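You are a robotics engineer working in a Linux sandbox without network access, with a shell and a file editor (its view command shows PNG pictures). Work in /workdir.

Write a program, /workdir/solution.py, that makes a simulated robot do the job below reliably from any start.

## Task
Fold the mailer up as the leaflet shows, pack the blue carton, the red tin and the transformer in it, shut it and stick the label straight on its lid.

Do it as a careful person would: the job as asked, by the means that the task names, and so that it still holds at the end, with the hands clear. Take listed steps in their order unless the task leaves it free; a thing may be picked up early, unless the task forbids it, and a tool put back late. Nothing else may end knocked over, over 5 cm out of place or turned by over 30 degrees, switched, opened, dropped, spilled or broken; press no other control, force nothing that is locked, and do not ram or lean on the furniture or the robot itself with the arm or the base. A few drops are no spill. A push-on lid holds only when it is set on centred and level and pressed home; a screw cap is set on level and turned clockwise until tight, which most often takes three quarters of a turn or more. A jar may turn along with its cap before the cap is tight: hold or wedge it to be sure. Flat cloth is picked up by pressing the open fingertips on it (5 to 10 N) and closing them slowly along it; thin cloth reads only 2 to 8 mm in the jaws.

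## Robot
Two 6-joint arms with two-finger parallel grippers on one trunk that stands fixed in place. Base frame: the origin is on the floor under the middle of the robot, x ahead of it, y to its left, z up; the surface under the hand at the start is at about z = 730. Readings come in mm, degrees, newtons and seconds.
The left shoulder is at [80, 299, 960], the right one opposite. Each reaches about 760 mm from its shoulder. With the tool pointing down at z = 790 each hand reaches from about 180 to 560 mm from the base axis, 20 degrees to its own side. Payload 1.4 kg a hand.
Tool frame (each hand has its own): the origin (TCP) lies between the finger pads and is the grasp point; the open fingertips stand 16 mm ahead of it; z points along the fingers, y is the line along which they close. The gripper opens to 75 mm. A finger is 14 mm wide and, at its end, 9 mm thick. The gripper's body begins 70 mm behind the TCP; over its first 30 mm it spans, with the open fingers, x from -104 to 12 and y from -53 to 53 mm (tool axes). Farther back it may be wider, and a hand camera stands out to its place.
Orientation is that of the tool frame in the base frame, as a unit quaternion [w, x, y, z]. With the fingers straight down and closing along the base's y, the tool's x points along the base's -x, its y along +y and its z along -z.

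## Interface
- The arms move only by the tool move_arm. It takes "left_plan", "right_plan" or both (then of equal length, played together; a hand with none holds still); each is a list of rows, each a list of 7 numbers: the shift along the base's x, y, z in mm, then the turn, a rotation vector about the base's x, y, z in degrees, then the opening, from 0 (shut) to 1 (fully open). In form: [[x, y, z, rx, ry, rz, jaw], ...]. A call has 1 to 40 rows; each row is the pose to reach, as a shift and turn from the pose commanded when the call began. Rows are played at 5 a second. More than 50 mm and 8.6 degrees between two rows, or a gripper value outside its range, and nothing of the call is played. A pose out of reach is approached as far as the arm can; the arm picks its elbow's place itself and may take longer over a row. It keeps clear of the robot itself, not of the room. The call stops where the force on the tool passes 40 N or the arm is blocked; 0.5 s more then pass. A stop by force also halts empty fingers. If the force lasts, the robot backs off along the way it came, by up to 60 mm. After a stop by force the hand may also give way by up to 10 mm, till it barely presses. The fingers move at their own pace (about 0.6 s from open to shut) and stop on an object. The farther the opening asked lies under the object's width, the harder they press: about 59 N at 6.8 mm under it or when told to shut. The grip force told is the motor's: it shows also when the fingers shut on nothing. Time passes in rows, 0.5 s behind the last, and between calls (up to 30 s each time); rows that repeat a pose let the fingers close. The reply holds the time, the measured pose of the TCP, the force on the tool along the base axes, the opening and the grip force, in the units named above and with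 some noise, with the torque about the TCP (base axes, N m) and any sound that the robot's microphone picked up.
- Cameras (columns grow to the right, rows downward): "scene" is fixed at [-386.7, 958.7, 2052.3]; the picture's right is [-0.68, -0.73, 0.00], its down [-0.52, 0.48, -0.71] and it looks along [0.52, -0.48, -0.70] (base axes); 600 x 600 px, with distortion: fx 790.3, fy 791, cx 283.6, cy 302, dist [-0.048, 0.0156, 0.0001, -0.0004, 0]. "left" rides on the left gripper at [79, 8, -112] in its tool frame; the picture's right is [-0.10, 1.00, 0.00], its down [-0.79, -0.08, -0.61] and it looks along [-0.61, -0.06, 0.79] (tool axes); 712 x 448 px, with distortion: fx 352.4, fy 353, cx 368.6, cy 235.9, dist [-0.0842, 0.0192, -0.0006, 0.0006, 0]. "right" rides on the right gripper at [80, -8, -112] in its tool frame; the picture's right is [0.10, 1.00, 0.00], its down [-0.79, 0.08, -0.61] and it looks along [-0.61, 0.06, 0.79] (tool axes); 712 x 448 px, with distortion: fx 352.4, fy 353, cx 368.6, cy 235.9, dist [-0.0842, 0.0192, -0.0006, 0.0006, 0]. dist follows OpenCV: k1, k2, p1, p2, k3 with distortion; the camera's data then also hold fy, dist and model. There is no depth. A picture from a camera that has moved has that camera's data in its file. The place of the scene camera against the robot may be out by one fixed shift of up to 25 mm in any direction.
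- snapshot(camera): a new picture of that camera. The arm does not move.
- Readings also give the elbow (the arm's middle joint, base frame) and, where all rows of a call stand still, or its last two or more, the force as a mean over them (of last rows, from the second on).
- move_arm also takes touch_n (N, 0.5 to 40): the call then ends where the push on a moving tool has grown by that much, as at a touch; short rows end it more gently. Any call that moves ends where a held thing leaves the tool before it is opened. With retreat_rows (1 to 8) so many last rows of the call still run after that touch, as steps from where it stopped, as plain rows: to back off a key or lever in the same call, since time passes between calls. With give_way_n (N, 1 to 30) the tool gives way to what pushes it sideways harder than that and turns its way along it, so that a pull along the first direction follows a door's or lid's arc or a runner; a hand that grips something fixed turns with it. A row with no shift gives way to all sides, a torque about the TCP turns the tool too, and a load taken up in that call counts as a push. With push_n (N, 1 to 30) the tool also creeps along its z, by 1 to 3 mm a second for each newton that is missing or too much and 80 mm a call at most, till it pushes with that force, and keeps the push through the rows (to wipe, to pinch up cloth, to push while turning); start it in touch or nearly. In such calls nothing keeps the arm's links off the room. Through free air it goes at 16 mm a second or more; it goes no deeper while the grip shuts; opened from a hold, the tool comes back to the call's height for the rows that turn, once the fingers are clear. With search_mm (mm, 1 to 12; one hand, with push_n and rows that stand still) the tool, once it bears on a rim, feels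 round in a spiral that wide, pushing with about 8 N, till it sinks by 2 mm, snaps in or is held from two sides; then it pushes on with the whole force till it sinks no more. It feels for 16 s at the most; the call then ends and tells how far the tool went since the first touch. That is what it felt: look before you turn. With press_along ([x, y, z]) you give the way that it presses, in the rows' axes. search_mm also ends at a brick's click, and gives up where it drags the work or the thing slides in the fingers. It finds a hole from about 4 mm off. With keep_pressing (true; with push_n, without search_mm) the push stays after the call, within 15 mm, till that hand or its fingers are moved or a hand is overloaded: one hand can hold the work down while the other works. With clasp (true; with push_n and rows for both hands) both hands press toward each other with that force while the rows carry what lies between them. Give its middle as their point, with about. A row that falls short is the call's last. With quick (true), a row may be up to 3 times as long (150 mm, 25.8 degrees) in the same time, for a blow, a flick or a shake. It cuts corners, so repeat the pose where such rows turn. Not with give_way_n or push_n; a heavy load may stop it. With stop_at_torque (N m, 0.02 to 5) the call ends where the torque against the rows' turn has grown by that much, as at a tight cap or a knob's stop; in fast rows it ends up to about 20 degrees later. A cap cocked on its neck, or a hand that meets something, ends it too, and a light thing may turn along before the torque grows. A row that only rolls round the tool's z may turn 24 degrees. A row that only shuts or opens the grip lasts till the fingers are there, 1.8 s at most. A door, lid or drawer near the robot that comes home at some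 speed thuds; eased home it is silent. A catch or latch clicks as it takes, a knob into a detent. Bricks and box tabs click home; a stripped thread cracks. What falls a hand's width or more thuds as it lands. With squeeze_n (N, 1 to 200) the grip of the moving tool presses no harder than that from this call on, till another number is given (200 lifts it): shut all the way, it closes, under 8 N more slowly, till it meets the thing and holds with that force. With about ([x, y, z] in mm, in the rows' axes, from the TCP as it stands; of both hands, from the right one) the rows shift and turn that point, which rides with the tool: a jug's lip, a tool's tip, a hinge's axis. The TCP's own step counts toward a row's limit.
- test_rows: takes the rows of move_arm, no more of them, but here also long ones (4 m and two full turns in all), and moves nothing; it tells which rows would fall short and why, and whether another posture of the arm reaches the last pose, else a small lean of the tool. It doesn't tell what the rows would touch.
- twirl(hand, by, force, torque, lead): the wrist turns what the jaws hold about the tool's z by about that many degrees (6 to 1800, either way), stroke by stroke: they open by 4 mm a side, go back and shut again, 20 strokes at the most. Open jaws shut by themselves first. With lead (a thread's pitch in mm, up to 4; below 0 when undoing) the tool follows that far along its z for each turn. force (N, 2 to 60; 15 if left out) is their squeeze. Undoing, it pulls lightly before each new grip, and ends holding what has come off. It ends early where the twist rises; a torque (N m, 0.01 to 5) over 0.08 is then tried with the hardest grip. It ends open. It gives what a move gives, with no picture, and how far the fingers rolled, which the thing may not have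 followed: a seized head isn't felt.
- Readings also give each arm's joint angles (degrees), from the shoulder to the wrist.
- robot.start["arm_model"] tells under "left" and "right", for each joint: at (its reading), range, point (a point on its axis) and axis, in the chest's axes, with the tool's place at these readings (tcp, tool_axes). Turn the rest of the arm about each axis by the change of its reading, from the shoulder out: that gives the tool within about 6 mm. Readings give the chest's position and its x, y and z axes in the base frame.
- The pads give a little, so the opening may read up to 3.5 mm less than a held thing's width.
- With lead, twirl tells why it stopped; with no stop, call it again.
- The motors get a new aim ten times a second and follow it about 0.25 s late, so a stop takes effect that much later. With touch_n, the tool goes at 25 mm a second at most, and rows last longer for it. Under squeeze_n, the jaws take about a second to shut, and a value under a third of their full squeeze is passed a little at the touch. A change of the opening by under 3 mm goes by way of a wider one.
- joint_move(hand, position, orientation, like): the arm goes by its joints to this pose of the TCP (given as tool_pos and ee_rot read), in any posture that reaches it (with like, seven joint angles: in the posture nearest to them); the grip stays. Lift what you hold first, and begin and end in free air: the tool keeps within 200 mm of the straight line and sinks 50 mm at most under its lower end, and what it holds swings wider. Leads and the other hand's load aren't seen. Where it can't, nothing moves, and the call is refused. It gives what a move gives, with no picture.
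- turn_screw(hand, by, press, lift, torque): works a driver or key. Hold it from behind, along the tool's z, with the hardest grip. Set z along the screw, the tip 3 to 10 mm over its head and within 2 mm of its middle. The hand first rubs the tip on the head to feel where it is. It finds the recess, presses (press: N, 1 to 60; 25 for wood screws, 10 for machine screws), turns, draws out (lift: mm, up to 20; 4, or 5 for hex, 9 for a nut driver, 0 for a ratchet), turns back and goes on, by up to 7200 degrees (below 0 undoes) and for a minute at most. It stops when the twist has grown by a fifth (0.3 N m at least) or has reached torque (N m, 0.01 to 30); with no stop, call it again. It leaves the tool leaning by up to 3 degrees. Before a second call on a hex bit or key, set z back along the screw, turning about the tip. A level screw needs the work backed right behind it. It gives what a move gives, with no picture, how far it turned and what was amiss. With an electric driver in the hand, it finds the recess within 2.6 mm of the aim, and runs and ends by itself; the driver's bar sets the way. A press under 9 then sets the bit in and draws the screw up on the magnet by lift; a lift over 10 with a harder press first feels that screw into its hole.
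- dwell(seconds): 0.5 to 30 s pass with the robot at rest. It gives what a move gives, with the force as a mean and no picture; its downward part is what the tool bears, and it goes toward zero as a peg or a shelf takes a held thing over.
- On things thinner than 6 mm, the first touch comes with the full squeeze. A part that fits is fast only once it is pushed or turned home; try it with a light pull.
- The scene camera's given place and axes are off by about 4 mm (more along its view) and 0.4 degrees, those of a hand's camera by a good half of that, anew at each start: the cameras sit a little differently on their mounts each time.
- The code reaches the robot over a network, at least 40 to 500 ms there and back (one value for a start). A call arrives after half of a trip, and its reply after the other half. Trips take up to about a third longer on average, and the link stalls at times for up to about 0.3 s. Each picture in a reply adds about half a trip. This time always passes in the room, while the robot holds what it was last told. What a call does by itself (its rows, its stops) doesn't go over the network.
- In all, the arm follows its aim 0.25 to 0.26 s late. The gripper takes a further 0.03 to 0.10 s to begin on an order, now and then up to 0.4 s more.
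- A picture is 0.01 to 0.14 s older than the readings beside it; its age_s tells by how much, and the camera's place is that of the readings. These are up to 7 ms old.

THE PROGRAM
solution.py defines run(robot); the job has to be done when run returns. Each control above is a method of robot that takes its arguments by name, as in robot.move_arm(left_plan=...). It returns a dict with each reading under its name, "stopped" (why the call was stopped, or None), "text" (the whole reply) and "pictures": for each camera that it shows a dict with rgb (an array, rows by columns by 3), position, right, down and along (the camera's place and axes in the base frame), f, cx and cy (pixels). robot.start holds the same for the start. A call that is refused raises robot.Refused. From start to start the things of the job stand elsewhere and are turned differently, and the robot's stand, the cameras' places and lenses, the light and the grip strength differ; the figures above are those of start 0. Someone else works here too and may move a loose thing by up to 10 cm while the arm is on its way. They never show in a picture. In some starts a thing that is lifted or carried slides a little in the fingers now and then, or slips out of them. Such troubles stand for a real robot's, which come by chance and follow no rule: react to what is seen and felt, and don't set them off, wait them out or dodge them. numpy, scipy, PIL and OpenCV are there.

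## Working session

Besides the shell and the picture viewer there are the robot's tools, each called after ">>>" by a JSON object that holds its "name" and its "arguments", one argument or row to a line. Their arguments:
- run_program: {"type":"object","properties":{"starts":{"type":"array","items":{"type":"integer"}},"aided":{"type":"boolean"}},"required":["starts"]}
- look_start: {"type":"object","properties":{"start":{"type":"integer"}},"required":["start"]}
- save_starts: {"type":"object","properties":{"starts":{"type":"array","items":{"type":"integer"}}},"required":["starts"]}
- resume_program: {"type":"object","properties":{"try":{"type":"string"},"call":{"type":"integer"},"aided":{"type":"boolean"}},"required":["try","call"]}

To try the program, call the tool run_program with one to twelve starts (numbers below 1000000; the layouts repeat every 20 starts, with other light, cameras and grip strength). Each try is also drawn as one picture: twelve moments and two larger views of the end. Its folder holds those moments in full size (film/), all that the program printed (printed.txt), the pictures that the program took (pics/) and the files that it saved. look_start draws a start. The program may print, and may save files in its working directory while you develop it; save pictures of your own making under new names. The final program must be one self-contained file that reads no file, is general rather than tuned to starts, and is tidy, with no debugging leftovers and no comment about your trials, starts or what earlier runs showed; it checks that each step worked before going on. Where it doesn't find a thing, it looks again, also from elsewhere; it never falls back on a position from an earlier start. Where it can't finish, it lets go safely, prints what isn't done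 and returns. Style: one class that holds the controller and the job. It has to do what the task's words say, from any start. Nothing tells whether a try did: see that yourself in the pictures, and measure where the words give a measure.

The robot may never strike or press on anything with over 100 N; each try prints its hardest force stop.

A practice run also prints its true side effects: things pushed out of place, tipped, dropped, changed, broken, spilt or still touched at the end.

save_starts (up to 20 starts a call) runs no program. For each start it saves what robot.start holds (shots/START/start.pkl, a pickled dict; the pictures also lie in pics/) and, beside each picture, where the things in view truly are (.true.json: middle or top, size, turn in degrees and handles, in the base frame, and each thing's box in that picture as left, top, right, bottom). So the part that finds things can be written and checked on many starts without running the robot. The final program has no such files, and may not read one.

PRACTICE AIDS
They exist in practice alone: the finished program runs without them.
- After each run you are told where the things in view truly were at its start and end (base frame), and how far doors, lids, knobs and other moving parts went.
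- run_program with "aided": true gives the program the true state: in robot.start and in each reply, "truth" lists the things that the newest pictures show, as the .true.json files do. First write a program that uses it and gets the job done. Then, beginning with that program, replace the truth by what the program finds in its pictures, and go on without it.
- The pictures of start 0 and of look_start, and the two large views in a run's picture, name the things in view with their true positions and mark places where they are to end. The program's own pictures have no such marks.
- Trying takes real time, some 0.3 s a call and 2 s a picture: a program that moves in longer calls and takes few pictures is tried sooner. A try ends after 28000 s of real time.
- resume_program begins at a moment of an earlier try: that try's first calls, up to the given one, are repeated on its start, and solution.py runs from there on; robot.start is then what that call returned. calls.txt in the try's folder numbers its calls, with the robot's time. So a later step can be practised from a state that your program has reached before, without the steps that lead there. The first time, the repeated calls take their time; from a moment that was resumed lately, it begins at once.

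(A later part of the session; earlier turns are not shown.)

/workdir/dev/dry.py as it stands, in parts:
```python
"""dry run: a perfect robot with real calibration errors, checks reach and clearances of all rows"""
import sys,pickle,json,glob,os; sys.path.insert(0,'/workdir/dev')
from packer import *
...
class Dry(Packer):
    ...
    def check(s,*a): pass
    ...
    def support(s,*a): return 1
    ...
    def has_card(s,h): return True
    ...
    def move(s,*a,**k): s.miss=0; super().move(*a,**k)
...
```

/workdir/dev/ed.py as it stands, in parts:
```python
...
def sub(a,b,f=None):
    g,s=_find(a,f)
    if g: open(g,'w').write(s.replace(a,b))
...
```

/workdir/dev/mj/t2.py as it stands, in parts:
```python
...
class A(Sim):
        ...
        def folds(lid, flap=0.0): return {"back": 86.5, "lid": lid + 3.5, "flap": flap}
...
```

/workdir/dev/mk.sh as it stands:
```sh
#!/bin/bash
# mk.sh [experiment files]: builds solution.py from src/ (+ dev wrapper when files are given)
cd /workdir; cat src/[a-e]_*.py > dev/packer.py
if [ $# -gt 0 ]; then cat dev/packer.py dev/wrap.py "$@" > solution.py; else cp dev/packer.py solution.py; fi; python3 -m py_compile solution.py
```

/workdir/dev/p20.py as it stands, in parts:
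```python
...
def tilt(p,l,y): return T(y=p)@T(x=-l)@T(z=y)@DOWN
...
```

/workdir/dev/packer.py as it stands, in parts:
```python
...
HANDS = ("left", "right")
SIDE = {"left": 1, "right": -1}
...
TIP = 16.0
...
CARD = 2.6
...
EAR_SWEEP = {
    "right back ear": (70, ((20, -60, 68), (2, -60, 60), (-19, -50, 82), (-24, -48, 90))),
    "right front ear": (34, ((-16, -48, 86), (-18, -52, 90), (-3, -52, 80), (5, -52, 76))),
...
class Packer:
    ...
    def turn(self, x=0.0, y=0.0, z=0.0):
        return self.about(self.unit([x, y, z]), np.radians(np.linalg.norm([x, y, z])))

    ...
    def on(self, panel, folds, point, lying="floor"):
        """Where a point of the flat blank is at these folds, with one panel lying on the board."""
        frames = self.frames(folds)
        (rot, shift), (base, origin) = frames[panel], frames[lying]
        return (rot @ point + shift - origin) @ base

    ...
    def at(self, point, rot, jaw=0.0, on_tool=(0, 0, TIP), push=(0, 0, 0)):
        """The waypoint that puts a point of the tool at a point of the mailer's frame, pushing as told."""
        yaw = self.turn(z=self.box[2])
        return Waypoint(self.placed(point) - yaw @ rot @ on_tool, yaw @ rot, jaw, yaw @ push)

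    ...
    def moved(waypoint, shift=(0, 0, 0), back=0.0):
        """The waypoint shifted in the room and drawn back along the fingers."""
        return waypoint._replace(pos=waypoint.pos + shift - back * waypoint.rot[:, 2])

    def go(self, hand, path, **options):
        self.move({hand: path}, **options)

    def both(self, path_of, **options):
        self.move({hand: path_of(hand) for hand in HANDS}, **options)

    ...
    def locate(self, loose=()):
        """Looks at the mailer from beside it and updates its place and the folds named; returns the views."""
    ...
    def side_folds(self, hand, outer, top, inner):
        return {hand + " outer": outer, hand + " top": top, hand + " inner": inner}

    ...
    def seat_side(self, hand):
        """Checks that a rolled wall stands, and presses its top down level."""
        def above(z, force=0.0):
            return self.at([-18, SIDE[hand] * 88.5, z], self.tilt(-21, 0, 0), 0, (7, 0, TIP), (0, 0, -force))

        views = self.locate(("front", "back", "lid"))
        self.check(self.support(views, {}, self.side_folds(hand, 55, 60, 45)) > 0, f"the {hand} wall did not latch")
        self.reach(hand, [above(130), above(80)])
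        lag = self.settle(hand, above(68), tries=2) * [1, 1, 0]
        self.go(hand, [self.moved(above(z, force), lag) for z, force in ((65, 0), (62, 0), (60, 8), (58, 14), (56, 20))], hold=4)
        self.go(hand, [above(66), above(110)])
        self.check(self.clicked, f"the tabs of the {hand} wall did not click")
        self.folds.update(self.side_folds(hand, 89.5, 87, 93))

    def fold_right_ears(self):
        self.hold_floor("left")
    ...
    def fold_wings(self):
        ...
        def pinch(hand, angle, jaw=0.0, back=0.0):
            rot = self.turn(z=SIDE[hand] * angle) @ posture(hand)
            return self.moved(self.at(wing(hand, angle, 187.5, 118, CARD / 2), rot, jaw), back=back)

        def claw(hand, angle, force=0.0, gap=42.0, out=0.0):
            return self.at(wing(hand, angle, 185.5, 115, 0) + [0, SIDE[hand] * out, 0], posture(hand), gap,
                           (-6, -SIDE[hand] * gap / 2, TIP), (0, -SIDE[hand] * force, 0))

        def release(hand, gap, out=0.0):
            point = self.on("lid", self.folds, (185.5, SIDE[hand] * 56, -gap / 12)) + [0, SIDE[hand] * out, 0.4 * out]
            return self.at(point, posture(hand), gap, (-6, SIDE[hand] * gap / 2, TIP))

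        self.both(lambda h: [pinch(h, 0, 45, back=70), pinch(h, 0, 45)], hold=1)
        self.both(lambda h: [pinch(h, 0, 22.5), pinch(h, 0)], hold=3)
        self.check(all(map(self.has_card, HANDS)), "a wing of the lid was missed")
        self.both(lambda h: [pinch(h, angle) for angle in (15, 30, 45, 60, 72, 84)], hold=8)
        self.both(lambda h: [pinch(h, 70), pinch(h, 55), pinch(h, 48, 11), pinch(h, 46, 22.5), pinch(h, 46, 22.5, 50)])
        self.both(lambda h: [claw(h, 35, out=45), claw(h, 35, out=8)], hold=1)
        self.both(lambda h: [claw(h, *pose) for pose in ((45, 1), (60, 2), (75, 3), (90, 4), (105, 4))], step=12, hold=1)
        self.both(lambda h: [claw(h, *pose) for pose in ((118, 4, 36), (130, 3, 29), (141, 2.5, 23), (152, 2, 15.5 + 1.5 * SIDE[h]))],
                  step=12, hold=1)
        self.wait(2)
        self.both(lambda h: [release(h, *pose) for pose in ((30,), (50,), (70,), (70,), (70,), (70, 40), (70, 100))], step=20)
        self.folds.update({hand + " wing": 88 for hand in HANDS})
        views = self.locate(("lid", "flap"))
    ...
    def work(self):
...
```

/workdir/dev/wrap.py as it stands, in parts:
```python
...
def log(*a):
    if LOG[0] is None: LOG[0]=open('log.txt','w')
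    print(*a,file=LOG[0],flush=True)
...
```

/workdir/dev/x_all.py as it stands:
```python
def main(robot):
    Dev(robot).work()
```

```bash
cd /workdir; grep -v "look l\|look r" runs/107_start20/log.txt | grep "curl_side\|latch_side\|seat_side\|click\|leave_floor" | cut -c1-200; sed -n 120,260p runs/108_start41/calls.txt | awk '{printf "%s:%s:%s ", $1,$2,substr($4,1,1)}'; echo; echo;  sed -n 120,260p runs/108_start40/calls.txt | awk '{printf "%s:%s:%s ", $1,$2,substr($4,1,1)}'
```

```text
#124 leave_floor:2 l e(-2,-1,-0) F(-2,-0,-0) w0.0
#166 curl_side:2 M(374,178,743) y1 t0 tR=43.3 iR=10.9 r e(1,-1,0) F(0,2,1) w57.2
#167 curl_side:3 M(375,178,742) y1 t0 oR=90.4 tR=70.7 iR=13.1 r e(2,2,0) F(-1,-3,2) w54.1
#168 latch_side:2 M(375,179,742) y1 t0 F=86.1 eFR=90.2 eBL=-0.3 tR=99 iR=55.3 r e(-1,-4,-1) F(-3,-4,2) w37.1
#169 latch_side:7 M(375,180,742) y1 t0 tR=75.6 iR=105 r e(-2,-4,-7) F(-1,-2,12) w12.9
#170 latch_side:9 r e(-2,-4,-6) F(-2,-4,9) w13.9
   ! #171 heard: click, click
#171 latch_side:11 tR=79.4 iR=101 r e(-3,-3,-7) F(-4,-3,14) w13.6
#172 latch_side:14 M(376,183,743) y-1 t1 eBL=2.9 r e(-0,-3,-2) F(-2,-1,2) w25.7
#173 latch_side:16 M(376,183,744) y-1 t1 r e(-0,1,1) F(-1,-2,-2) w51.7
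#182 seat_side:7 B=88.5 lid=-0 r e(1,0,-2) F(0,-0,1) w0.0
#183 seat_side:8 r e(1,0,-2) F(0,1,1) w0.0
#184 seat_side:8 r e(2,0,-2) F(0,-0,1) w0.0
#185 seat_side:9 tR=90.5 iR=89.9 r e(4,2,2) F(-2,0,25) w0.0
#186 seat_side:10 oR=89.5 iR=88.8 r e(-0,1,2) F(3,5,0) w0.0
#219 curl_side:2 tL=45.1 iL=11.2 l e(1,2,-0) F(-2,-1,3) w56.7
#220 curl_side:3 oL=90.5 tL=73.2 iL=12.8 l e(1,-2,0) F(-1,2,3) w54.2
#221 leave_floor:2 wL=-1.1 r e(1,0,2) F(3,2,0) w0.0
#222 latch_side:2 M(377,175,742) y-1 t0 eFL=91.1 tL=98.1 iL=57.6 l e(-1,4,0) F(-2,-0,2) w37.2
#223 latch_side:7 M(380,173,742) y0 t0 eFL=90 eBL=90 tL=69.3 iL=111 l e(-3,8,-3) F(-5,3,18) w12.4
#224 latch_side:9 tL=74.9 iL=105 l e(-3,7,-2) F(-2,1,11) w13.4
   ! #225 heard: click, click
#225 latch_side:11 tL=80.7 iL=99.7 l e(-4,6,-1) F(-2,-1,12) w13.6
#226 latch_side:14 oL=89.6 l e(1,0,1) F(0,1,1) w26.5
#227 latch_side:16 l e(1,-0,1) F(-0,0,-2) w52.3
#235 seat_side:7 l e(1,0,-1) F(1,-0,1) w0.2
#236 seat_side:8 l e(1,1,-1) F(-1,0,2) w0.2
#237 seat_side:8 l e(2,0,1) F(-2,0,0) w0.2
#238 seat_side:8 l e(-1,1,-0) F(-1,0,1) w0.2
#239 seat_side:9 tL=94.7 iL=85.7 l e(5,0,1) F(-3,0,27) w0.2
#240 seat_side:10 tL=93.6 l e(0,-0,2) F(0,0,-2) w0.2
120:218.5:d 121:222.0:m 122:224.1:m 123:233.2:m 124:234.7:m 125:237.5:m 126:243.7:m 127:246.4:m 128:248.5:m 129:257.4:d 130:261.4:m 131:270.5:m 132:270.9:s 133:272.5:d 134:272.9:s 135:273.4:s 136:275.0:d 137:275.4:s 138:281.2:m 139:284.6:m 140:292.4:m 141:295.5:m 142:297.6:m 143:298.0:s 144:299.6:d 145:300.0:s 146:303.4:m 147:308.3:m 148:310.6:m 149:313.1:m 150:315.5:m 151:315.9:s 152:317.5:d 153:317.9:s 154:318.5:s 155:320.1:d 156:320.5:s 157:326.1:m 158:328.8:m 159:336.6:m 160:339.5:m 161:341.6:m 162:342.0:s 163:343.6:d 164:344.0:s 165:351.0:m 166:352.1:m 167:353.8:m 168:355.1:m 169:356.4:m 170:359.3:m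 171:361.2:m 172:366.4:m 173:368.9:m 174:371.0:m 175:376.0:m 176:376.4:s 177:378.0:d 178:378.4:s 179:379.0:s 180:380.6:d 181:381.0:s 182:384.4:m 183:386.3:m 184:388.8:m 185:397.9:m 186:400.5:m 187:402.2:m 188:403.7:m 189:407.4:m 190:410.3:m 191:412.2:m 192:413.9:m 193:416.0:m 194:418.1:m 195:420.3:m 196:428.7:m 197:429.1:s 198:430.6:d 199:431.1:s 200:431.6:s 201:433.2:d 202:433.6:s 203:440.2:m 204:441.5:m 205:442.8:m 206:444.1:m 207:447.4:m 208:449.8:m 209:458.2:m 210:459.5:m 211:468.1:m 212:475.9:m 213:479.7:m 214:487.7:m 215:488.1:s 216:489.7:d 217:490.1:s 218:499.0:m 219:506.2:m 220:509.2:m 221:517.6:m 222:518.0:s 223:519.5:d 224:519.9:s 225:527.0:m 226:528.1:m 227:529.9:m 228:532.8:m 229:534.7:m 230:539.9:m 231:542.4:m 232:544.6:m 233:550.1:m 234:550.5:s 235:552.0:d 236:552.4:s 237:553.0:s 238:554.6:d 239:555.0:s 240:557.0:m 241:558.5:m 242:561.6:m 243:564.5:m 244:567.3:m 245:569.2:m 246:570.9:m 247:573.0:m 248:574.9:m 249:580.6:m 250:581.0:s 251:582.6:d 252:583.0:s 253:583.6:s 254:585.1:d 255:585.5:s 256:592.6:m 257:593.9:m 258:595.2:m 259:596.5:m 260:599.9:m 

120:247.9:m 121:249.5:m 122:251.7:m 123:253.9:m 124:254.1:s 125:255.4:d 126:255.7:s 127:256.0:s 128:257.3:d 129:257.5:s 130:262.8:m 131:265.4:m 132:273.0:m 133:275.8:m 134:277.8:m 135:277.9:s 136:279.3:d 137:279.5:s 138:286.2:m 139:287.2:m 140:288.7:m 141:289.8:m 142:291.0:m 143:292.1:m 144:294.8:m 145:296.6:m 146:301.6:m 147:303.9:m 148:305.9:m 149:311.3:m 150:311.5:s 151:312.8:d 152:313.1:s 153:313.4:s 154:314.7:d 155:314.9:s 156:318.1:m 157:319.8:m 158:322.1:m 159:331.0:m 160:333.4:m 161:334.9:m 162:336.2:m 163:339.6:m 164:342.5:m 165:344.2:m 166:345.7:m 167:347.7:m 168:349.6:m 169:351.6:m 170:359.7:m 171:359.9:s 172:361.3:d 173:361.5:s 174:361.8:s 175:363.1:d 176:363.3:s 177:369.9:m 178:371.0:m 179:372.1:m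 180:373.2:m 181:376.4:m 182:378.5:m 183:386.8:m 184:395.1:m 185:402.7:m 186:406.3:m 187:414.2:m 188:414.4:s 189:415.8:d 190:416.0:s 191:424.6:m 192:431.6:m 193:434.3:m 194:442.4:m 195:442.6:s 196:443.9:d 197:444.1:s 198:450.9:m 199:451.8:m 200:453.3:m 201:454.5:m 202:457.2:m 203:459.0:m 204:464.0:m 205:466.3:m 206:468.3:m 207:473.1:m 208:473.3:s 209:474.6:d 210:474.8:s 211:476.2:d 212:476.4:s 213:476.7:s 214:478.1:d 215:478.4:s 216:480.1:m 217:481.5:m 218:484.5:m 219:487.8:m 220:490.6:m 221:492.3:m 222:493.8:m 223:495.3:m 224:497.2:m 225:499.4:m 226:501.3:m 227:506.8:m 228:507.1:s 229:508.5:d 230:508.7:s 231:509.0:s 232:510.3:d 233:510.5:s 234:517.4:m 235:518.5:m 236:519.7:m 237:520.9:m 238:524.0:m 239:526.2:m 240:527.5:m 241:529.0:m 242:530.5:m 243:531.9:m 244:533.4:m 245:537.0:m 
```

```bash
cd /workdir; cat dev/ed.py; cat > dev/e109.py <<'EOF'
import sys; sys.path.insert(0,'/workdir/dev')
from ed import *
sub('"right back ear": (70, ((20, -60, 68), (2, -60, 60), (-19, -50, 82), (-24, -48, 90))),',
    '"right back ear": (70, ((15, -61, 69), (-18, -58, 51), (-27, -47, 87), (-26, -49, 90))),')
sub('''        self.both(lambda h: [pinch(h, 0, 45, back=70), pinch(h, 0, 45)], hold=1)
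        self.both(lambda h: [pinch(h, 0, 22.5), pinch(h, 0)], hold=3)
        self.check(all(map(self.has_card, HANDS)), "a wing of the lid was missed")
        self.both(lambda h: [pinch(h, angle) for angle in (15, 30, 45, 60, 72, 84)], hold=8)
''','''        caught, empty = {}, HANDS
        for rest in (0, 50, 25):
            self.move({h: [pinch(h, rest, 45, back=70), pinch(h, rest, 45)] for h in empty}, hold=1)
            self.move({h: [pinch(h, rest, 22.5), pinch(h, rest)] for h in empty}, hold=3)
            caught |= {h: rest for h in empty if self.has_card(h)}
            empty = [h for h in empty if h not in caught]
            if not empty:
                break
            self.move({h: [pinch(h, rest, 45)] * 3 + [pinch(h, rest, 45, back=70)] for h in empty})
        self.check(not empty, "a wing of the lid was missed")
        self.both(lambda h: [pinch(h, max(angle, caught[h])) for angle in (15, 30, 45, 60, 72, 84)], hold=8)
''')
sub('''        """Checks that a rolled wall stands, and presses its top down level."""
        def above(z, force=0.0):
            return self.at([-18, SIDE[hand] * 88.5, z], self.tilt(-21, 0, 0), 0, (7, 0, TIP), (0, 0, -force))

        views = self.locate(("front", "back", "lid"))
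        self.check(self.support(views, {}, self.side_folds(hand, 55, 60, 45)) > 0, f"the {hand} wall did not latch")
''','''        """Checks that a rolled wall stands, and presses its top down level. Where no click was heard, it is looked at once more."""
        def above(z, force=0.0):
            return self.at([-18, SIDE[hand] * 88.5, z], self.tilt(-21, 0, 0), 0, (7, 0, TIP), (0, 0, -force))

        def stands():
            return self.support(self.locate(("front", "back", "lid")), {}, self.side_folds(hand, 55, 60, 45)) > 0

        self.check(stands(), f"the {hand} wall did not latch")
''')
sub('''        self.check(self.clicked, f"the tabs of the {hand} wall did not click")
        self.folds.update(self.side_folds(hand, 89.5, 87, 93))
''','''        self.folds.update(self.side_folds(hand, 89.5, 87, 93))
        self.check(self.clicked or stands(), f"the {hand} wall came open again")
''')
EOF
python3 dev/e109.py; dev/mk.sh dev/x_all.py; K=3:6 LIM="shelf=4,arm=6,board=3,joint=0" timeout 500 python3 dev/dry.py 8c28 0c20 2>&1 | tail -40
```

```text
import glob
def _find(a,f=None):
    hits=[(g,open(g).read()) for g in ([f] if f else sorted(glob.glob('/workdir/src/*.py')))]
    hits=[(g,s) for g,s in hits if a in s]
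    if len(hits)!=1 or hits[0][1].count(a)!=1: print('NO UNIQUE MATCH',[(g,s.count(a)) for g,s in hits],repr(a[:70])); return None,None
    return hits[0]
def sub(a,b,f=None):
    g,s=_find(a,f)
    if g: open(g,'w').write(s.replace(a,b))
def span(a,z,b,f=None):
    g,s=_find(a,f)
    if g: i=s.index(a); j=s.index(z,i+1); open(g,'w').write(s[:i]+b+s[j:])
sim time 266
fold_ear:20 l arm cam/body 8c28:3
fold_ear:20 r arm body/fin+ 8c28:-1 | body/body 0c20:3
```

```bash
cd /workdir; sed -n 1,200p dev/dry.py | cut -c1-220
```

```text
"""dry run: a perfect robot with real calibration errors, checks reach and clearances of all rows"""
import sys,pickle,json,glob,os; sys.path.insert(0,'/workdir/dev')
from packer import *
import packer
np.set_printoptions(precision=1,suppress=True,linewidth=170)
class Fake:
    Refused=KeyError
    def __init__(s,n): s.start=pickle.load(open(f'/workdir/shots/{n}/start.pkl','rb'))
CAL={int(f.split('start')[1].split('/')[0]):f for f in sorted(glob.glob('/workdir/runs/*/step1.pkl')) if np.any(pickle.load(open(f,'rb'))['offs'])}
class Dry(Packer):
    def __init__(s,n,cal=None):
        super().__init__(Fake(n)); s.T={}; s.offs=np.zeros(3)
        for f in glob.glob(f'/workdir/shots/{n}/pics/*.true.json'):
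            for t in json.load(open(f))['things']: s.T[t['name']]=t
        if cal is not None: D=pickle.load(open(CAL[cal],'rb')); s.error=D['error']; s.offs=D['offs']
        m=s.T['mailer']; s.box=np.array([*m['centre'][:2],m['yaw']+90.])+s.offs; s.home=s.box.copy(); s.state=dict(s.state); s.rows=[]; s.t=0; s.w=45; s.packed={}; s.notes=[]; s.edge=np.ceil((m['centre'][1]+374)/50)*50
        s.q={h:Packer.joints(s,h) for h in HANDS}
    def joints(s,h): return s.q[h]
    def calibrate(s): s.both(lambda h:[s.parked(h)]); s.rows=[]
    def check(s,*a): pass
    def wait(s,t): s.t+=t
    def look(s,c): return None
    def support(s,*a): return 1
    def fit_mailer(s,v,b,l): return s.box,s.folds,999
    def follow(s,h): pass
    def overshoot(s,h): return np.zeros(3)
    def resync(s): pass
    def bend_flap(s): super().bend_flap(); s.folds['flap']=68; return True
    def look(s,c): return {}
    def has_card(s,h): return True
    def hold_down(s,h,*a,**k): s.state[h+'_wrist_force']=[0,0,22]; super().hold_down(h,*a,**k)
    def feel_board(s,h,f,o): s.go(h,[f(0)]); return 0
    def width(s,h): return s.w
    def braced(s,h,q,push): return q
    def true_joints(s,h,pos,rot,q):
        q,m=super().true_joints(h,pos,rot,q); s.miss=max(getattr(s,'miss',0),m); return q,m
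    def move(s,*a,**k): s.miss=0; super().move(*a,**k)
    def tp(s,name):
        if name in s.packed: return s.packed[name]
        t=s.T[name]; return np.r_[np.array(t['centre'])+[*s.offs[:2],0],t['yaw'],0,t['tilt']]
    def spot(s,v,c,z,near,reach): return np.r_[s.tp({'b':'blue carton','r':'red tin','y':'transformer','w':'label'}[c[0]])[:2],z]
    def fit_good(s,name,*a,**k): return s.goods[name] if getattr(s,'stowing',0) else s.tp(name)
    def grasps(s,name): s.G=super().grasps(name); return s.G
    def best(s,ch,f,enough=4.):
        ch=list(ch); r,c=Packer.best(ch,f,enough); who=sys._getframe(1).f_code.co_name; i=[x is c for x in ch].index(True)
        if who=='pick': s.w=c[2]; s.note='h%d p%d%s r%.0f #%d'%((np.degrees(np.arctan2(c[0][1,0],c[0][0,0]))+s.goods[sys._getframe(1).f_locals['name']][3]+180)%360-180,c[1],' roll'*(c[4]>1),r,i)
        elif r<enough or who=='travel' and i>4: s.notes.append('%s<%s#%d r%.0f'%(who,sys._getframe(2).f_code.co_name,i,r))
        return r,c
    def stow(s,name,*a): s.notes.append(name[:3]+' '+s.note); s.stowing=1; r=super().stow(name,*a); s.stowing=0; s.packed[name]=s.goods[name]; return r
    def see_bench(s,v): s.bench=s.edge-s.home[1]+s.offs[1]
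    def see_lid(s): return s.locate()
    def label_on_lid(s,v): return True
    def fit_thing(s,v,parts,pose,*a,**k): return (np.r_[s.tp('label')[:3],s.T['label']['yaw']+90,0,0] if pose[5]==0 else pose),1
    def play(s,rows,**o):
        f=sys._getframe(2)
        while f.f_code.co_name in('go','both','reach','move','settle','<lambda>'): f=f.f_back
        tag='%s:%d'%(f.f_code.co_name,f.f_lineno-f.f_code.co_firstlineno)
        rows=s.spaced(rows); s.t+=.2*len(rows)+.7
        for r in rows:
            for h,w in r.items(): s.command[h]=w[:2]; s.jaw[h]=w.jaw; s.q[h]=s.solve(h,w.pos,w.rot,s.q[h])[0]
            s.rows.append((tag,list(r),{h:(*s.command[h],s.jaw[h]) for h in HANDS},s.box.copy(),dict(s.folds),s.miss,{h:s.q[h] for h in HANDS},{h:s.true_pose(h,s.q[h]) for h in HANDS}))
import plan
def spheres(d,h,which):
    M=d.home[:2]; o=np.array([*M,741.]); k=2 if which=='nom' else 7
    pos=np.array([r[k][h][0] for r in d.rows])-o; R=np.array([r[k][h][1] for r in d.rows]); jw=np.array([r[2][h][2] for r in d.rows])
    A,L,_,_=plan.arm(h,M,pos,R,0); B=plan.arm(h,M,pos,R,1)[0]
    return A+(B-A)*jw[:,None,None]/75,L
LIM=dict(joint=2.5,shelf=10,feeder=3,bench=3,leaflet=5,arm=8,miss=-3,board=3)
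def audit(d,lim=LIM,self_by='nom'):
    M=d.home[:2]; S={}; out={}; rows=d.rows
    for h in HANDS:
        s_,L=spheres(d,h,'true'); n_=S[h]=spheres(d,h,'nom')[0] if self_by=='nom' else s_-[*d.offs[:2],0,0]; tip=np.char.startswith(L,'tip')|np.char.startswith(L,'fin')
        q=np.array([r[6][h] for r in rows]); lm=d.model[h]['range']
        m=lambda D:(D.min(1),L[D.argmin(1)]); nn=['']*len(rows)
        J=np.degrees(np.minimum(q-lm[:,0],lm[:,1]-q))
        out[h]=dict(joint=(J.min(1),J.argmin(1)),shelf=m(plan.boxd(n_,[-500,-900,49],[165-M[0],900,134])+5),
          feeder=m(plan.boxd(s_,[146,-335,0],[266,-215,75])+99*tip),bench=m(np.minimum(plan.boxd(s_,[-500,d.edge-M[1]+d.offs[1],86],[325,900,123]),plan.boxd(s_,[-400,d.edge-M[1]+109,0],[300,900,450]))),
          leaflet=m(np.where(s_[...,1]<130,(300-s_[...,0])*plan.c(35)+(s_[...,2]+11)*plan.s(35)-s_[...,3],99)),board=m(s_[...,2]-s_[...,3]+99*tip),miss=(-np.array([r[5] for r in rows]),nn))
    v=[];l=[]
    for a,b in zip(S['left'],S['right']):
        D=np.linalg.norm(a[:,None,:3]-b[None,:,:3],axis=2)-a[:,None,3]-b[None,:,3]-10; i,j=np.unravel_index(D.argmin(),D.shape); v.append(D[i,j]); l.append(L[i]+'/'+L[j])
    out['left']['arm']=out['right']['arm']=(v,l); bad={}
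    for i,r in enumerate(rows):
        for h in r[1]:
            for k,(v,l) in out[h].items():
                if v[i]<lim[k]: bad[r[0],h[0],k]=min(bad.get((r[0],h[0],k),(99,'')),(v[i],str(l[i])))
    return bad
def one(a):
    exec(os.environ.get('SET',''),packer.__dict__)
    n,cal=a; d=Dry(n,cal); k0,k1=map(int,os.environ.get("K","0:99").split(':'))
    for k,(name,st) in enumerate(d.steps()[:k1]):
        if k0>=6 and k<k0:
            if k==5:
                d.box=np.array([max(352,d.home[0]),d.home[1]-7,1.5]); d.folds.update(front=86,back=86,**{h+e:v for h in HANDS for e,v in((' front ear',90),(' back ear',90),(' outer',89.5),(' top',88),(' inner',92))})
                d.both(lambda h:d.via(h,d.lookout(h).rot)+[d.lookout(h)])
            if k==7: d.folds.update({h+' wing':88 for h in HANDS})
            if k==8: d.folds['flap']=68
            if k==9: d.folds.update(front=84.5, back=91.3, lid=90, flap=89)
            continue
        if k==k0: d.rows=[]; d.t=0
        try: st()
        except Packer.Failed as e: print(n,name,e,flush=True)
    if d.notes: print(n,'; '.join(d.notes),flush=True)
    lim={**LIM,**eval('dict(%s)'%os.environ.get('LIM',''))}
    return '%d'%n+('' if cal==n else 'c%s'%cal),d.t,audit(d,lim,os.environ.get('BY','nom'))
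if __name__=='__main__':
    from multiprocessing import Pool
    jobs=[tuple(map(int,a.split('c'))) if 'c' in a else (int(a),int(a) if int(a) in CAL else None) for a in sys.argv[1:]]
    res=Pool(2).map(one,jobs); allb={}
    for n,t,bad in res:
        for k,v in bad.items(): allb.setdefault(k,{}).setdefault(v[1],[]).append('%s:%.0f'%(n,v[0]))
    print('sim time %.0f'%res[0][1])
    for k,v in sorted(allb.items()): print(*k,' | '.join(l+' '+' '.join(x) for l,x in v.items()))
```

```bash
cd /workdir; cat > dev/x_wing.py <<'EOF'
class Pre(Dev):
    def fold_wings(s):
        h='right' if int(s.home[1])%3 else 'left'; top=(84,84,55)[int(s.home[0])%3]
        post=s.tilt(0,47,-90) if h=='left' else s.tilt(0,-50,90)
        def pinch(angle,jaw=0.,back=0.):
            p=s.on(h+' wing',{**s.folds,h+' wing':angle},(187.5,SIDE[h]*118,CARD/2))
            return s.moved(s.at(p,s.turn(z=SIDE[h]*angle)@post,jaw),back=back)
        s.go(h,[pinch(0,45,70),pinch(0,45)],hold=1); s.go(h,[pinch(0,22.5),pinch(0)],hold=3)
        s.go(h,[pinch(a) for a in np.linspace(15,top,6)],hold=8)
        e=.6*top-4
        s.go(h,[pinch(top-14),pinch(e+9),pinch(e+2,11),pinch(e,22.5),pinch(e,22.5,50)])
        s.locate(('lid',)); log('  prebent',h,top)
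        super().fold_wings()
def main(robot):
    Pre(robot).work()
EOF
dev/mk.sh dev/x_wing.py
```

```text
(no output)
```

>>> {"name": "run_program", "arguments": {
  "starts": [42,51,40,26,36,28],
  "aided": true
}}

```text
start 42: the program ran to its end; ended at 724 s after 382 calls; force stops 2, the hardest at 45 N; side effects: spares box right side is still touched; spares box left side is still touched; picture: runs/109_start42/film.png
truly, at the start (base frame, mm): mailer middle [324.0, 65.0, 742.0], turned -90.0 degrees; blue carton middle [536.0, 388.0, 752.0], turned 103.0 degrees; mailer inside top [328.0, 65.0, 744.0], turned -90.0 degrees; red tin middle [633.0, 372.0, 746.0], turned 26.0 degrees; transformer middle [583.0, 181.0, 752.0], turned -119.0 degrees; label middle [492.0, -210.0, 816.0], turned -90.0 degrees; mailer right front ear middle [237.0, -51.0, 742.0], turned to -0.0 degrees (shut 90.0, open 0.0); mailer left inner wall middle [324.0, 252.0, 742.0], turned to -0.0 degrees (shut 90.0, open 0.0); mailer right outer wall middle [324.0, -58.0, 742.0], turned to 0.0 degrees (shut 90.0, open 0.0); mailer right wall top middle [324.0, -90.0, 742.0], turned to -0.0 degrees (shut 90.0, open 0.0); mailer left wall top middle [324.0, 220.0, 742.0], turned to -0.0 degrees (shut 90.0, open 0.0); mailer right inner wall middle [324.0, -122.0, 742.0], turned to -0.0 degrees (shut 90.0, open 0.0); mailer left outer wall middle [324.0, 187.0, 742.0], turned to 0.0 degrees (shut 90.0, open 0.0); mailer front wall middle [236.0, 65.0, 742.0], turned to 0.0 degrees (shut 90.0, open 0.0); mailer left back ear middle [411.0, 181.0, 742.0], turned to 0.0 degrees (shut 90.0, open 0.0); mailer right back ear middle [411.0, -51.0, 742.0], turned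 to 0.0 degrees (shut 90.0, open 0.0)
truly, at the end (base frame, mm): mailer middle [404.0, 70.0, 742.0], turned -109.0 degrees; blue carton middle [436.0, 96.0, 755.0], turned -10.0 degrees; mailer inside top [408.0, 68.0, 744.0], turned -109.0 degrees; red tin middle [411.0, 29.0, 754.0], turned 8.0 degrees; transformer middle [370.0, 51.0, 755.0], turned -109.0 degrees; label middle [492.0, -210.0, 816.0], turned -90.0 degrees; mailer right outer wall middle [374.0, -18.0, 772.0], turned to 90.5 degrees (shut 90.0, open 0.0); mailer right front ear middle [342.0, -4.0, 772.0], turned to 90.9 degrees (shut 90.0, open 0.0); mailer left outer wall middle [434.0, 158.0, 772.0], turned to 90.4 degrees (shut 90.0, open 0.0); mailer right inner wall middle [376.0, -12.0, 772.0], turned to 88.4 degrees (shut 90.0, open 0.0); mailer left front ear middle [400.0, 166.0, 772.0], turned to 90.0 degrees (shut 90.0, open 0.0); mailer right wall top middle [375.0, -15.0, 800.0], turned to 90.8 degrees (shut 90.0, open 0.0); mailer left wall top middle [433.0, 154.0, 800.0], turned to 92.1 degrees (shut 90.0, open 0.0); mailer left inner wall middle [432.0, 151.0, 772.0], turned to 87.2 degrees (shut 90.0, open 0.0); mailer right lid wing middle [428.0, -47.0, 859.0], turned to 16.5 degrees (shut 90.0, open 0.0); mailer left lid wing middle [500.0, 146.0, 859.0], turned to 0.1 degrees (shut 90.0, open 0.0)
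truly, parts that move: mailer right front ear turns from 90 (shut) to 0 (open) degrees: -0 at the start, -13.6 to 163.4 on the way, 90.9 at the end; mailer left inner wall turns from 90 (shut) to 0 (open) degrees: -0 at the start, -0 to 106.2 on the way, 87.2 at the end; mailer right outer wall turns from 90 (shut) to 0 (open) degrees: 0 at the start, 0 to 90.5 on the way, 90.5 at the end; mailer right wall top turns from 90 (shut) to 0 (open) degrees: -0 at the start, -0 to 98.1 on the way, 90.8 at the end; mailer left wall top turns from 90 (shut) to 0 (open) degrees: -0 at the start, -0 to 97.6 on the way, 92.1 at the end; mailer right inner wall turns from 90 (shut) to 0 (open) degrees: -0 at the start, -0 to 100.8 on the way, 88.4 at the end; mailer left outer wall turns from 90 (shut) to 0 (open) degrees: 0 at the start, -1.3 to 90.6 on the way, 90.4 at the end; mailer front wall turns from 90 (shut) to 0 (open) degrees: 0 at the start, 0 to 142.8 on the way, 86.2 at the end

start 51: the program ran to its end; ended at 988 s after 476 calls; force stops 0; side effects: none; picture: runs/109_start51/film.png
truly, at the start (base frame, mm): mailer middle [320.0, 52.0, 742.0], turned -90.0 degrees; blue carton middle [589.0, 184.0, 752.0], turned 92.0 degrees; mailer inside top [324.0, 52.0, 744.0], turned -90.0 degrees; red tin middle [608.0, 373.0, 750.0], turned 89.0 degrees; transformer middle [467.0, 248.0, 752.0], turned 26.0 degrees; label middle [489.0, -223.0, 816.0], turned -90.0 degrees; mailer right front ear middle [233.0, -64.0, 742.0], turned to -0.0 degrees (shut 90.0, open 0.0); mailer right outer wall middle [320.0, -71.0, 742.0], turned to 0.0 degrees (shut 90.0, open 0.0); mailer front wall middle [232.0, 52.0, 742.0], turned to 0.0 degrees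 (shut 90.0, open 0.0); mailer right wall top middle [320.0, -103.0, 742.0], turned to -0.0 degrees (shut 90.0, open 0.0); mailer right inner wall middle [320.0, -135.0, 742.0], turned to -0.0 degrees (shut 90.0, open 0.0); mailer left inner wall middle [319.0, 239.0, 742.0], turned to -0.0 degrees (shut 90.0, open 0.0); mailer left wall top middle [319.0, 207.0, 742.0], turned to -0.0 degrees (shut 90.0, open 0.0); mailer left outer wall middle [319.0, 174.0, 742.0], turned to 0.0 degrees (shut 90.0, open 0.0); mailer right back ear middle [407.0, -64.0, 742.0], turned to 0.0 degrees (shut 90.0, open 0.0); packing board middle [390.0, 52.0, 735.0], turned -90.0 degrees
truly, at the end (base frame, mm): mailer middle [362.0, 47.0, 742.0], turned -91.0 degrees; label middle [359.0, 33.0, 800.0], turned -91.0 degrees; mailer left wall top middle [363.0, 138.0, 800.0], turned to 91.9 degrees (shut 90.0, open 0.0); mailer left outer wall middle [363.0, 141.0, 772.0], turned to 89.5 degrees (shut 90.0, open 0.0); mailer left lid wing middle [363.0, 130.0, 777.0], turned to 89.0 degrees (shut 90.0, open 0.0); mailer left inner wall middle [363.0, 134.0, 772.0], turned to 87.3 degrees (shut 90.0, open 0.0); mailer right wall top middle [361.0, -43.0, 801.0], turned to 89.2 degrees (shut 90.0, open 0.0); mailer right front ear middle [326.0, -42.0, 772.0], turned to 89.5 degrees (shut 90.0, open 0.0); label feeder middle [527.0, -222.0, 778.0], turned -90.0 degrees; mailer right outer wall middle [361.0, -46.0, 772.0], turned to 89.5 degrees (shut 90.0, open 0.0); mailer right inner wall middle [361.0, -39.0, 772.0], turned to 90.1 degrees (shut 90.0, open 0.0); mailer right lid wing middle [361.0, -34.0, 777.0], turned to 91.7 degrees (shut 90.0, open 0.0); cable reeler supply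 drum middle [70.0, 680.0, 1030.0], turned to 0.0 degrees (shut 0.0, open 360.0); mailer lid middle [362.0, 47.0, 798.0], turned to 91.0 degrees (shut 90.0, open 0.0); mailer front wall middle [301.0, 48.0, 771.0], turned to 86.1 degrees (shut 90.0, open 0.0); mailer tuck flap middle [306.0, 48.0, 770.0], turned to 88.5 degrees (shut 90.0, open 0.0)
truly, parts that move: mailer right front ear turns from 90 (shut) to 0 (open) degrees: -0 at the start, -15.8 to 164.8 on the way, 89.5 at the end; mailer right outer wall turns from 90 (shut) to 0 (open) degrees: 0 at the start, 0 to 90.5 on the way, 89.5 at the end; mailer front wall turns from 90 (shut) to 0 (open) degrees: 0 at the start, 0 to 143.7 on the way, 86.1 at the end; mailer right wall top turns from 90 (shut) to 0 (open) degrees: -0 at the start, -0 to 98.4 on the way, 89.2 at the end; mailer right inner wall turns from 90 (shut) to 0 (open) degrees: -0 at the start, -0 to 111.1 on the way, 90.1 at the end; mailer left inner wall turns from 90 (shut) to 0 (open) degrees: -0 at the start, -0 to 111.7 on the way, 87.3 at the end; mailer left wall top turns from 90 (shut) to 0 (open) degrees: -0 at the start, -0 to 97.9 on the way, 91.9 at the end; mailer left outer wall turns from 90 (shut) to 0 (open) degrees: 0 at the start, -0.8 to 90.6 on the way, 89.5 at the end

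start 40: the program ran to its end; ended at 970 s after 456 calls; force stops 0; side effects: none; picture: runs/109_start40/film.png
truly, at the start (base frame, mm): mailer middle [377.0, 174.0, 742.0], turned -91.0 degrees; blue carton middle [608.0, 436.0, 752.0], turned -58.0 degrees; mailer inside top [381.0, 174.0, 744.0], turned -91.0 degrees; red tin middle [494.0, 436.0, 751.0], turned -180.0 degrees; transformer middle [636.0, 305.0, 752.0], turned -98.0 degrees; label middle [542.0, -103.0, 816.0], turned -91.0 degrees; mailer right front ear middle [289.0, 59.0, 742.0], turned to -0.0 degrees (shut 90.0, open 0.0); mailer right wall top middle [375.0, 19.0, 742.0], turned to -0.0 degrees (shut 90.0, open 0.0); mailer right outer wall middle [376.0, 51.0, 742.0], turned to 0.0 degrees (shut 90.0, open 0.0); mailer right inner wall middle [375.0, -13.0, 742.0], turned to -0.0 degrees (shut 90.0, open 0.0); cable reeler supply drum middle [120.0, 780.0, 1030.0], turned to 0.0 degrees (shut 0.0, open 360.0); mailer front wall middle [290.0, 175.0, 742.0], turned to 0.0 degrees (shut 90.0, open 0.0); mailer right back ear middle [463.0, 57.0, 742.0], turned to 0.0 degrees (shut 90.0, open 0.0); packing board middle [447.0, 173.0, 735.0], turned -91.0 degrees; mailer back wall middle [465.0, 173.0, 742.0], turned to -0.0 degrees (shut 90.0, open 0.0); mailer left front ear middle [292.0, 291.0, 742.0], turned to -0.0 degrees (shut 90.0, open 0.0)
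truly, at the end (base frame, mm): mailer middle [386.0, 173.0, 742.0], turned -85.0 degrees; label middle [390.0, 149.0, 800.0], turned -84.0 degrees; mailer left wall top middle [378.0, 263.0, 800.0], turned to 93.2 degrees (shut 90.0, open 0.0); mailer left outer wall middle [378.0, 266.0, 772.0], turned to 89.5 degrees (shut 90.0, open 0.0); mailer left lid wing middle [379.0, 255.0, 777.0], turned to 90.1 degrees (shut 90.0, open 0.0); mailer lid middle [387.0, 173.0, 798.0], turned to 91.1 degrees (shut 90.0, open 0.0); mailer front wall middle [326.0, 167.0, 771.0], turned to 86.1 degrees (shut 90.0, open 0.0); mailer tuck flap middle [330.0, 168.0, 770.0], turned to 88.4 degrees (shut 90.0, open 0.0); mailer back wall middle [445.0, 178.0, 772.0], turned to 91.2 degrees (shut 90.0, open 0.0); mailer right wall top middle [395.0, 83.0, 801.0], turned to 87.9 degrees (shut 90.0, open 0.0); packing board middle [447.0, 173.0, 735.0], turned -91.0 degrees; mailer right lid wing middle [394.0, 91.0, 777.0], turned to 89.1 degrees (shut 90.0, open 0.0); mailer right front ear middle [360.0, 80.0, 772.0], turned to 89.5 degrees (shut 90.0, open 0.0); mailer right inner wall middle [394.0, 87.0, 772.0], turned to 91.3 degrees (shut 90.0, open 0.0); mailer right outer wall middle [395.0, 80.0, 772.0], turned to 89.5 degrees (shut 90.0, open 0.0); label feeder middle [580.0, -103.0, 778.0], turned -91.0 degrees
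truly, parts that move: mailer right front ear turns from 90 (shut) to 0 (open) degrees: -0 at the start, -18.8 to 159.1 on the way, 89.5 at the end; mailer right wall top turns from 90 (shut) to 0 (open) degrees: -0 at the start, -0 to 99 on the way, 87.9 at the end; mailer right outer wall turns from 90 (shut) to 0 (open) degrees: 0 at the start, 0 to 90.5 on the way, 89.5 at the end; mailer right inner wall turns from 90 (shut) to 0 (open) degrees: -0 at the start, -0 to 108.7 on the way, 91.3 at the end; cable reeler supply drum turns from 0 (shut) to 360 (open) degrees: 0 at the start, 0 to 0 on the way, 0 at the end; mailer front wall turns from 90 (shut) to 0 (open) degrees: 0 at the start, 0 to 144.8 on the way, 86.1 at the end; mailer right back ear turns from 90 (shut) to 0 (open) degrees: 0 at the start, -0.4 to 158.2 on the way, 89.5 at the end; mailer back wall turns from 90 (shut) to 0 (open) degrees: -0 at the start, -0 to 134.4 on the way, 91.2 at the end

start 26: the program ran to its end; ended at 733 s after 388 calls; force stops 0; side effects: spares box right dust is still touched; picture: runs/109_start26/film.png
truly, at the start (base frame, mm): mailer middle [316.0, 60.0, 742.0], turned -90.0 degrees; blue carton middle [512.0, 385.0, 752.0], turned -6.0 degrees; mailer inside top [320.0, 60.0, 744.0], turned -90.0 degrees; red tin middle [590.0, 329.0, 751.0], turned -90.0 degrees; transformer middle [587.0, 255.0, 752.0], turned -58.0 degrees; label middle [486.0, -214.0, 816.0], turned -90.0 degrees; mailer right front ear middle [230.0, -56.0, 742.0], turned to -0.0 degrees (shut 90.0, open 0.0); mailer left inner wall middle [315.0, 247.0, 742.0], turned to 0.0 degrees (shut 90.0, open 0.0); mailer right outer wall middle [317.0,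 -62.0, 742.0], turned to 0.0 degrees (shut 90.0, open 0.0); mailer right wall top middle [317.0, -94.0, 742.0], turned to -0.0 degrees (shut 90.0, open 0.0); mailer left wall top middle [315.0, 215.0, 742.0], turned to -0.0 degrees (shut 90.0, open 0.0); mailer right inner wall middle [317.0, -126.0, 742.0], turned to -0.0 degrees (shut 90.0, open 0.0); mailer left outer wall middle [315.0, 183.0, 742.0], turned to -0.0 degrees (shut 90.0, open 0.0); mailer front wall middle [228.0, 60.0, 742.0], turned to 0.0 degrees (shut 90.0, open 0.0); mailer left back ear middle [402.0, 177.0, 742.0], turned to 0.0 degrees (shut 90.0, open 0.0); mailer right back ear middle [403.0, -55.0, 742.0], turned to 0.0 degrees (shut 90.0, open 0.0)
truly, at the end (base frame, mm): mailer middle [351.0, 88.0, 742.0], turned -104.0 degrees; blue carton middle [384.0, 118.0, 755.0], turned -107.0 degrees; mailer inside top [355.0, 87.0, 744.0], turned -104.0 degrees; red tin middle [367.0, 42.0, 754.0], turned -108.0 degrees; transformer middle [323.0, 62.0, 755.0], turned -13.0 degrees; label middle [486.0, -214.0, 816.0], turned -90.0 degrees; mailer right lid wing middle [378.0, -26.0, 859.0], turned to 8.2 degrees (shut 90.0, open 0.0); mailer right wall top middle [329.0, 0.0, 800.0], turned to 91.0 degrees (shut 90.0, open 0.0); mailer left lid wing middle [433.0, 173.0, 859.0], turned to -1.4 degrees (shut 90.0, open 0.0); mailer right back ear middle [362.0, -8.0, 771.0], turned to 89.5 degrees (shut 90.0, open 0.0); mailer left wall top middle [374.0, 175.0, 800.0], turned to 92.8 degrees (shut 90.0, open 0.0); mailer right outer wall middle [328.0, -3.0, 772.0], turned to 89.5 degrees (shut 90.0, open 0.0); mailer right inner wall middle [330.0, 4.0, 772.0], turned to 88.3 degrees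 (shut 90.0, open 0.0); mailer right front ear middle [295.0, 9.0, 772.0], turned to 89.5 degrees (shut 90.0, open 0.0); mailer left front ear middle [340.0, 183.0, 772.0], turned to 89.5 degrees (shut 90.0, open 0.0); mailer left outer wall middle [374.0, 178.0, 772.0], turned to 89.5 degrees (shut 90.0, open 0.0)
truly, parts that move: mailer right front ear turns from 90 (shut) to 0 (open) degrees: -0 at the start, -15.5 to 162.9 on the way, 89.5 at the end; mailer left inner wall turns from 90 (shut) to 0 (open) degrees: 0 at the start, 0 to 110.1 on the way, 86.5 at the end; mailer right outer wall turns from 90 (shut) to 0 (open) degrees: 0 at the start, 0 to 90.5 on the way, 89.5 at the end; mailer right wall top turns from 90 (shut) to 0 (open) degrees: -0 at the start, -0 to 99.1 on the way, 91 at the end; mailer left wall top turns from 90 (shut) to 0 (open) degrees: -0 at the start, -0 to 98.5 on the way, 92.8 at the end; mailer right inner wall turns from 90 (shut) to 0 (open) degrees: -0 at the start, -0 to 108.7 on the way, 88.3 at the end; mailer left outer wall turns from 90 (shut) to 0 (open) degrees: -0 at the start, -0.6 to 90.5 on the way, 89.5 at the end; mailer front wall turns from 90 (shut) to 0 (open) degrees: 0 at the start, 0 to 143.7 on the way, 86.4 at the end

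start 36: the program ran to its end; ended at 1038 s after 480 calls; force stops 0; side effects: none; picture: runs/109_start36/film.png
truly, at the start (base frame, mm): mailer middle [329.0, 50.0, 742.0], turned -90.0 degrees; blue carton middle [479.0, 251.0, 752.0], turned 97.0 degrees; mailer inside top [333.0, 50.0, 744.0], turned -90.0 degrees; red tin middle [593.0, 385.0, 751.0], turned -98.0 degrees; transformer middle [447.0, 359.0, 752.0], turned -27.0 degrees; label middle [495.0, -226.0, 816.0], turned -90.0 degrees; mailer right front ear middle [241.0, -65.0, 742.0], turned to -0.0 degrees (shut 90.0, open 0.0); mailer right outer wall middle [328.0, -72.0, 742.0], turned to 0.0 degrees (shut 90.0, open 0.0); mailer right wall top middle [328.0, -105.0, 742.0], turned to -0.0 degrees (shut 90.0, open 0.0); cable reeler supply drum middle [70.0, 680.0, 1030.0], turned to 0.0 degrees (shut 0.0, open 360.0); mailer right inner wall middle [327.0, -136.0, 742.0], turned to -0.0 degrees (shut 90.0, open 0.0); mailer front wall middle [241.0, 51.0, 742.0], turned to 0.0 degrees (shut 90.0, open 0.0); mailer right back ear middle [415.0, -66.0, 742.0], turned to 0.0 degrees (shut 90.0, open 0.0); packing board middle [399.0, 50.0, 735.0], turned -90.0 degrees; mailer back wall middle [417.0, 50.0, 742.0], turned to -0.0 degrees (shut 90.0, open 0.0); mailer left front ear middle [243.0, 167.0, 742.0], turned to -0.0 degrees (shut 90.0, open 0.0)
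truly, at the end (base frame, mm): mailer middle [371.0, 43.0, 742.0], turned -84.0 degrees; label middle [372.0, 29.0, 800.0], turned -85.0 degrees; mailer left wall top middle [361.0, 133.0, 800.0], turned to 92.1 degrees (shut 90.0, open 0.0); mailer left outer wall middle [361.0, 136.0, 772.0], turned to 89.5 degrees (shut 90.0, open 0.0); mailer left lid wing middle [362.0, 124.0, 777.0], turned to 89.9 degrees (shut 90.0, open 0.0); mailer left inner wall middle [362.0, 129.0, 772.0], turned to 87.2 degrees (shut 90.0, open 0.0); mailer right wall top middle [381.0, -47.0, 801.0], turned to 89.2 degrees (shut 90.0, open 0.0); mailer right front ear middle [346.0, -50.0, 772.0], turned to 89.5 degrees (shut 90.0, open 0.0); label feeder middle [533.0, -226.0, 778.0], turned -90.0 degrees; mailer right outer wall middle [381.0, -50.0, 772.0], turned to 89.5 degrees (shut 90.0, open 0.0); mailer right inner wall middle [381.0, -43.0, 772.0], turned to 90.1 degrees (shut 90.0, open 0.0); mailer right lid wing middle [380.0, -38.0, 777.0], turned to 90.3 degrees (shut 90.0, open 0.0); mailer lid middle [371.0, 43.0, 798.0], turned to 91.0 degrees (shut 90.0, open 0.0); cable reeler crank middle [506.0, 680.0, 1042.0], turned to 0.0 degrees (shut 0.0, open 360.0); mailer front wall middle [311.0, 36.0, 771.0], turned to 86.2 degrees (shut 90.0, open 0.0); mailer tuck flap middle [315.0, 37.0, 770.0], turned to 88.5 degrees (shut 90.0, open 0.0)
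truly, parts that move: mailer right front ear turns from 90 (shut) to 0 (open) degrees: -0 at the start, -17.8 to 161.5 on the way, 89.5 at the end; mailer right outer wall turns from 90 (shut) to 0 (open) degrees: 0 at the start, 0 to 90.5 on the way, 89.5 at the end; mailer right wall top turns from 90 (shut) to 0 (open) degrees: -0 at the start, -0 to 98 on the way, 89.2 at the end; cable reeler supply drum turns from 0 (shut) to 360 (open) degrees: 0 at the start, 0 to 0 on the way, 0 at the end; mailer right inner wall turns from 90 (shut) to 0 (open) degrees: -0 at the start, -0 to 111.9 on the way, 90.1 at the end; mailer front wall turns from 90 (shut) to 0 (open) degrees: 0 at the start, 0 to 144.4 on the way, 86.2 at the end; mailer right back ear turns from 90 (shut) to 0 (open) degrees: 0 at the start, -0.9 to 161 on the way, 89.5 at the end; mailer back wall turns from 90 (shut) to 0 (open) degrees: -0 at the start, -0 to 134.8 on the way, 91.3 at the end

start 28: the program ran to its end; ended at 675 s after 375 calls; force stops 0; side effects: none; picture: runs/109_start28/film.png
truly, at the start (base frame, mm): mailer middle [324.0, 65.0, 742.0], turned -90.0 degrees; blue carton middle [412.0, 354.0, 752.0], turned 91.0 degrees; mailer inside top [328.0, 65.0, 744.0], turned -90.0 degrees; red tin middle [593.0, 236.0, 751.0], turned 111.0 degrees; transformer middle [483.0, 258.0, 752.0], turned -102.0 degrees; label middle [492.0, -210.0, 816.0], turned -90.0 degrees; mailer right front ear middle [237.0, -51.0, 742.0], turned to -0.0 degrees (shut 90.0, open 0.0); mailer right outer wall middle [324.0, -58.0, 742.0], turned to 0.0 degrees (shut 90.0, open 0.0); mailer right wall top middle [324.0, -90.0, 742.0], turned to -0.0 degrees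 (shut 90.0, open 0.0); mailer right inner wall middle [324.0, -122.0, 742.0], turned to -0.0 degrees (shut 90.0, open 0.0); cable reeler supply drum middle [70.0, 680.0, 1030.0], turned to 0.0 degrees (shut 0.0, open 360.0); mailer front wall middle [236.0, 65.0, 742.0], turned to 0.0 degrees (shut 90.0, open 0.0); mailer right back ear middle [411.0, -51.0, 742.0], turned to 0.0 degrees (shut 90.0, open 0.0); packing board middle [394.0, 65.0, 735.0], turned -90.0 degrees; mailer back wall middle [412.0, 65.0, 742.0], turned to -0.0 degrees (shut 90.0, open 0.0); mailer right lid wing middle [500.0, -39.0, 742.0], turned to 0.0 degrees (shut 90.0, open 0.0)
truly, at the end (base frame, mm): mailer middle [415.0, 35.0, 801.0], turned -90.0 degrees; mailer inside top [417.0, 35.0, 797.0], turned -90.0 degrees; transformer middle [356.0, 32.0, 752.0], turned -88.0 degrees; label middle [492.0, -210.0, 816.0], turned -90.0 degrees; mailer left front ear middle [444.0, 125.0, 836.0], turned to 89.5 degrees (shut 90.0, open 0.0); mailer left outer wall middle [444.0, 129.0, 801.0], turned to 89.5 degrees (shut 90.0, open 0.0); mailer left wall top middle [472.0, 125.0, 801.0], turned to 92.2 degrees (shut 90.0, open 0.0); mailer front wall middle [444.0, 35.0, 862.0], turned to 86.3 degrees (shut 90.0, open 0.0); label feeder middle [530.0, -210.0, 778.0], turned -90.0 degrees; mailer left lid wing middle [531.0, 139.0, 743.0], turned to 0.4 degrees (shut 90.0, open 0.0); mailer right front ear middle [445.0, -55.0, 836.0], turned to 89.6 degrees (shut 90.0, open 0.0); packing board middle [394.0, 65.0, 735.0], turned -90.0 degrees; mailer right outer wall middle [445.0, -59.0, 801.0], turned to 89.5 degrees (shut 90.0, open 0.0); mailer lid middle [530.0, 36.0, 743.0], turned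 to 0.0 degrees (shut 90.0, open 0.0); mailer right lid wing middle [533.0, -68.0, 743.0], turned to 0.6 degrees (shut 90.0, open 0.0); mailer tuck flap middle [613.0, 36.0, 743.0], turned to 0.0 degrees (shut 90.0, open 0.0)
truly, parts that move: mailer right front ear turns from 90 (shut) to 0 (open) degrees: -0 at the start, -14.1 to 163.9 on the way, 89.6 at the end; mailer right outer wall turns from 90 (shut) to 0 (open) degrees: 0 at the start, 0 to 90.5 on the way, 89.5 at the end; mailer right wall top turns from 90 (shut) to 0 (open) degrees: -0 at the start, -0 to 97.9 on the way, 89.4 at the end; mailer right inner wall turns from 90 (shut) to 0 (open) degrees: -0 at the start, -0 to 108.2 on the way, 89.9 at the end; cable reeler supply drum turns from 0 (shut) to 360 (open) degrees: 0 at the start, 0 to 0 on the way, 0 at the end; mailer front wall turns from 90 (shut) to 0 (open) degrees: 0 at the start, 0 to 143 on the way, 86.3 at the end; mailer right back ear turns from 90 (shut) to 0 (open) degrees: 0 at the start, -0.7 to 160.5 on the way, 89.5 at the end; mailer back wall turns from 90 (shut) to 0 (open) degrees: -0 at the start, -0 to 134.6 on the way, 90.4 at the end
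```

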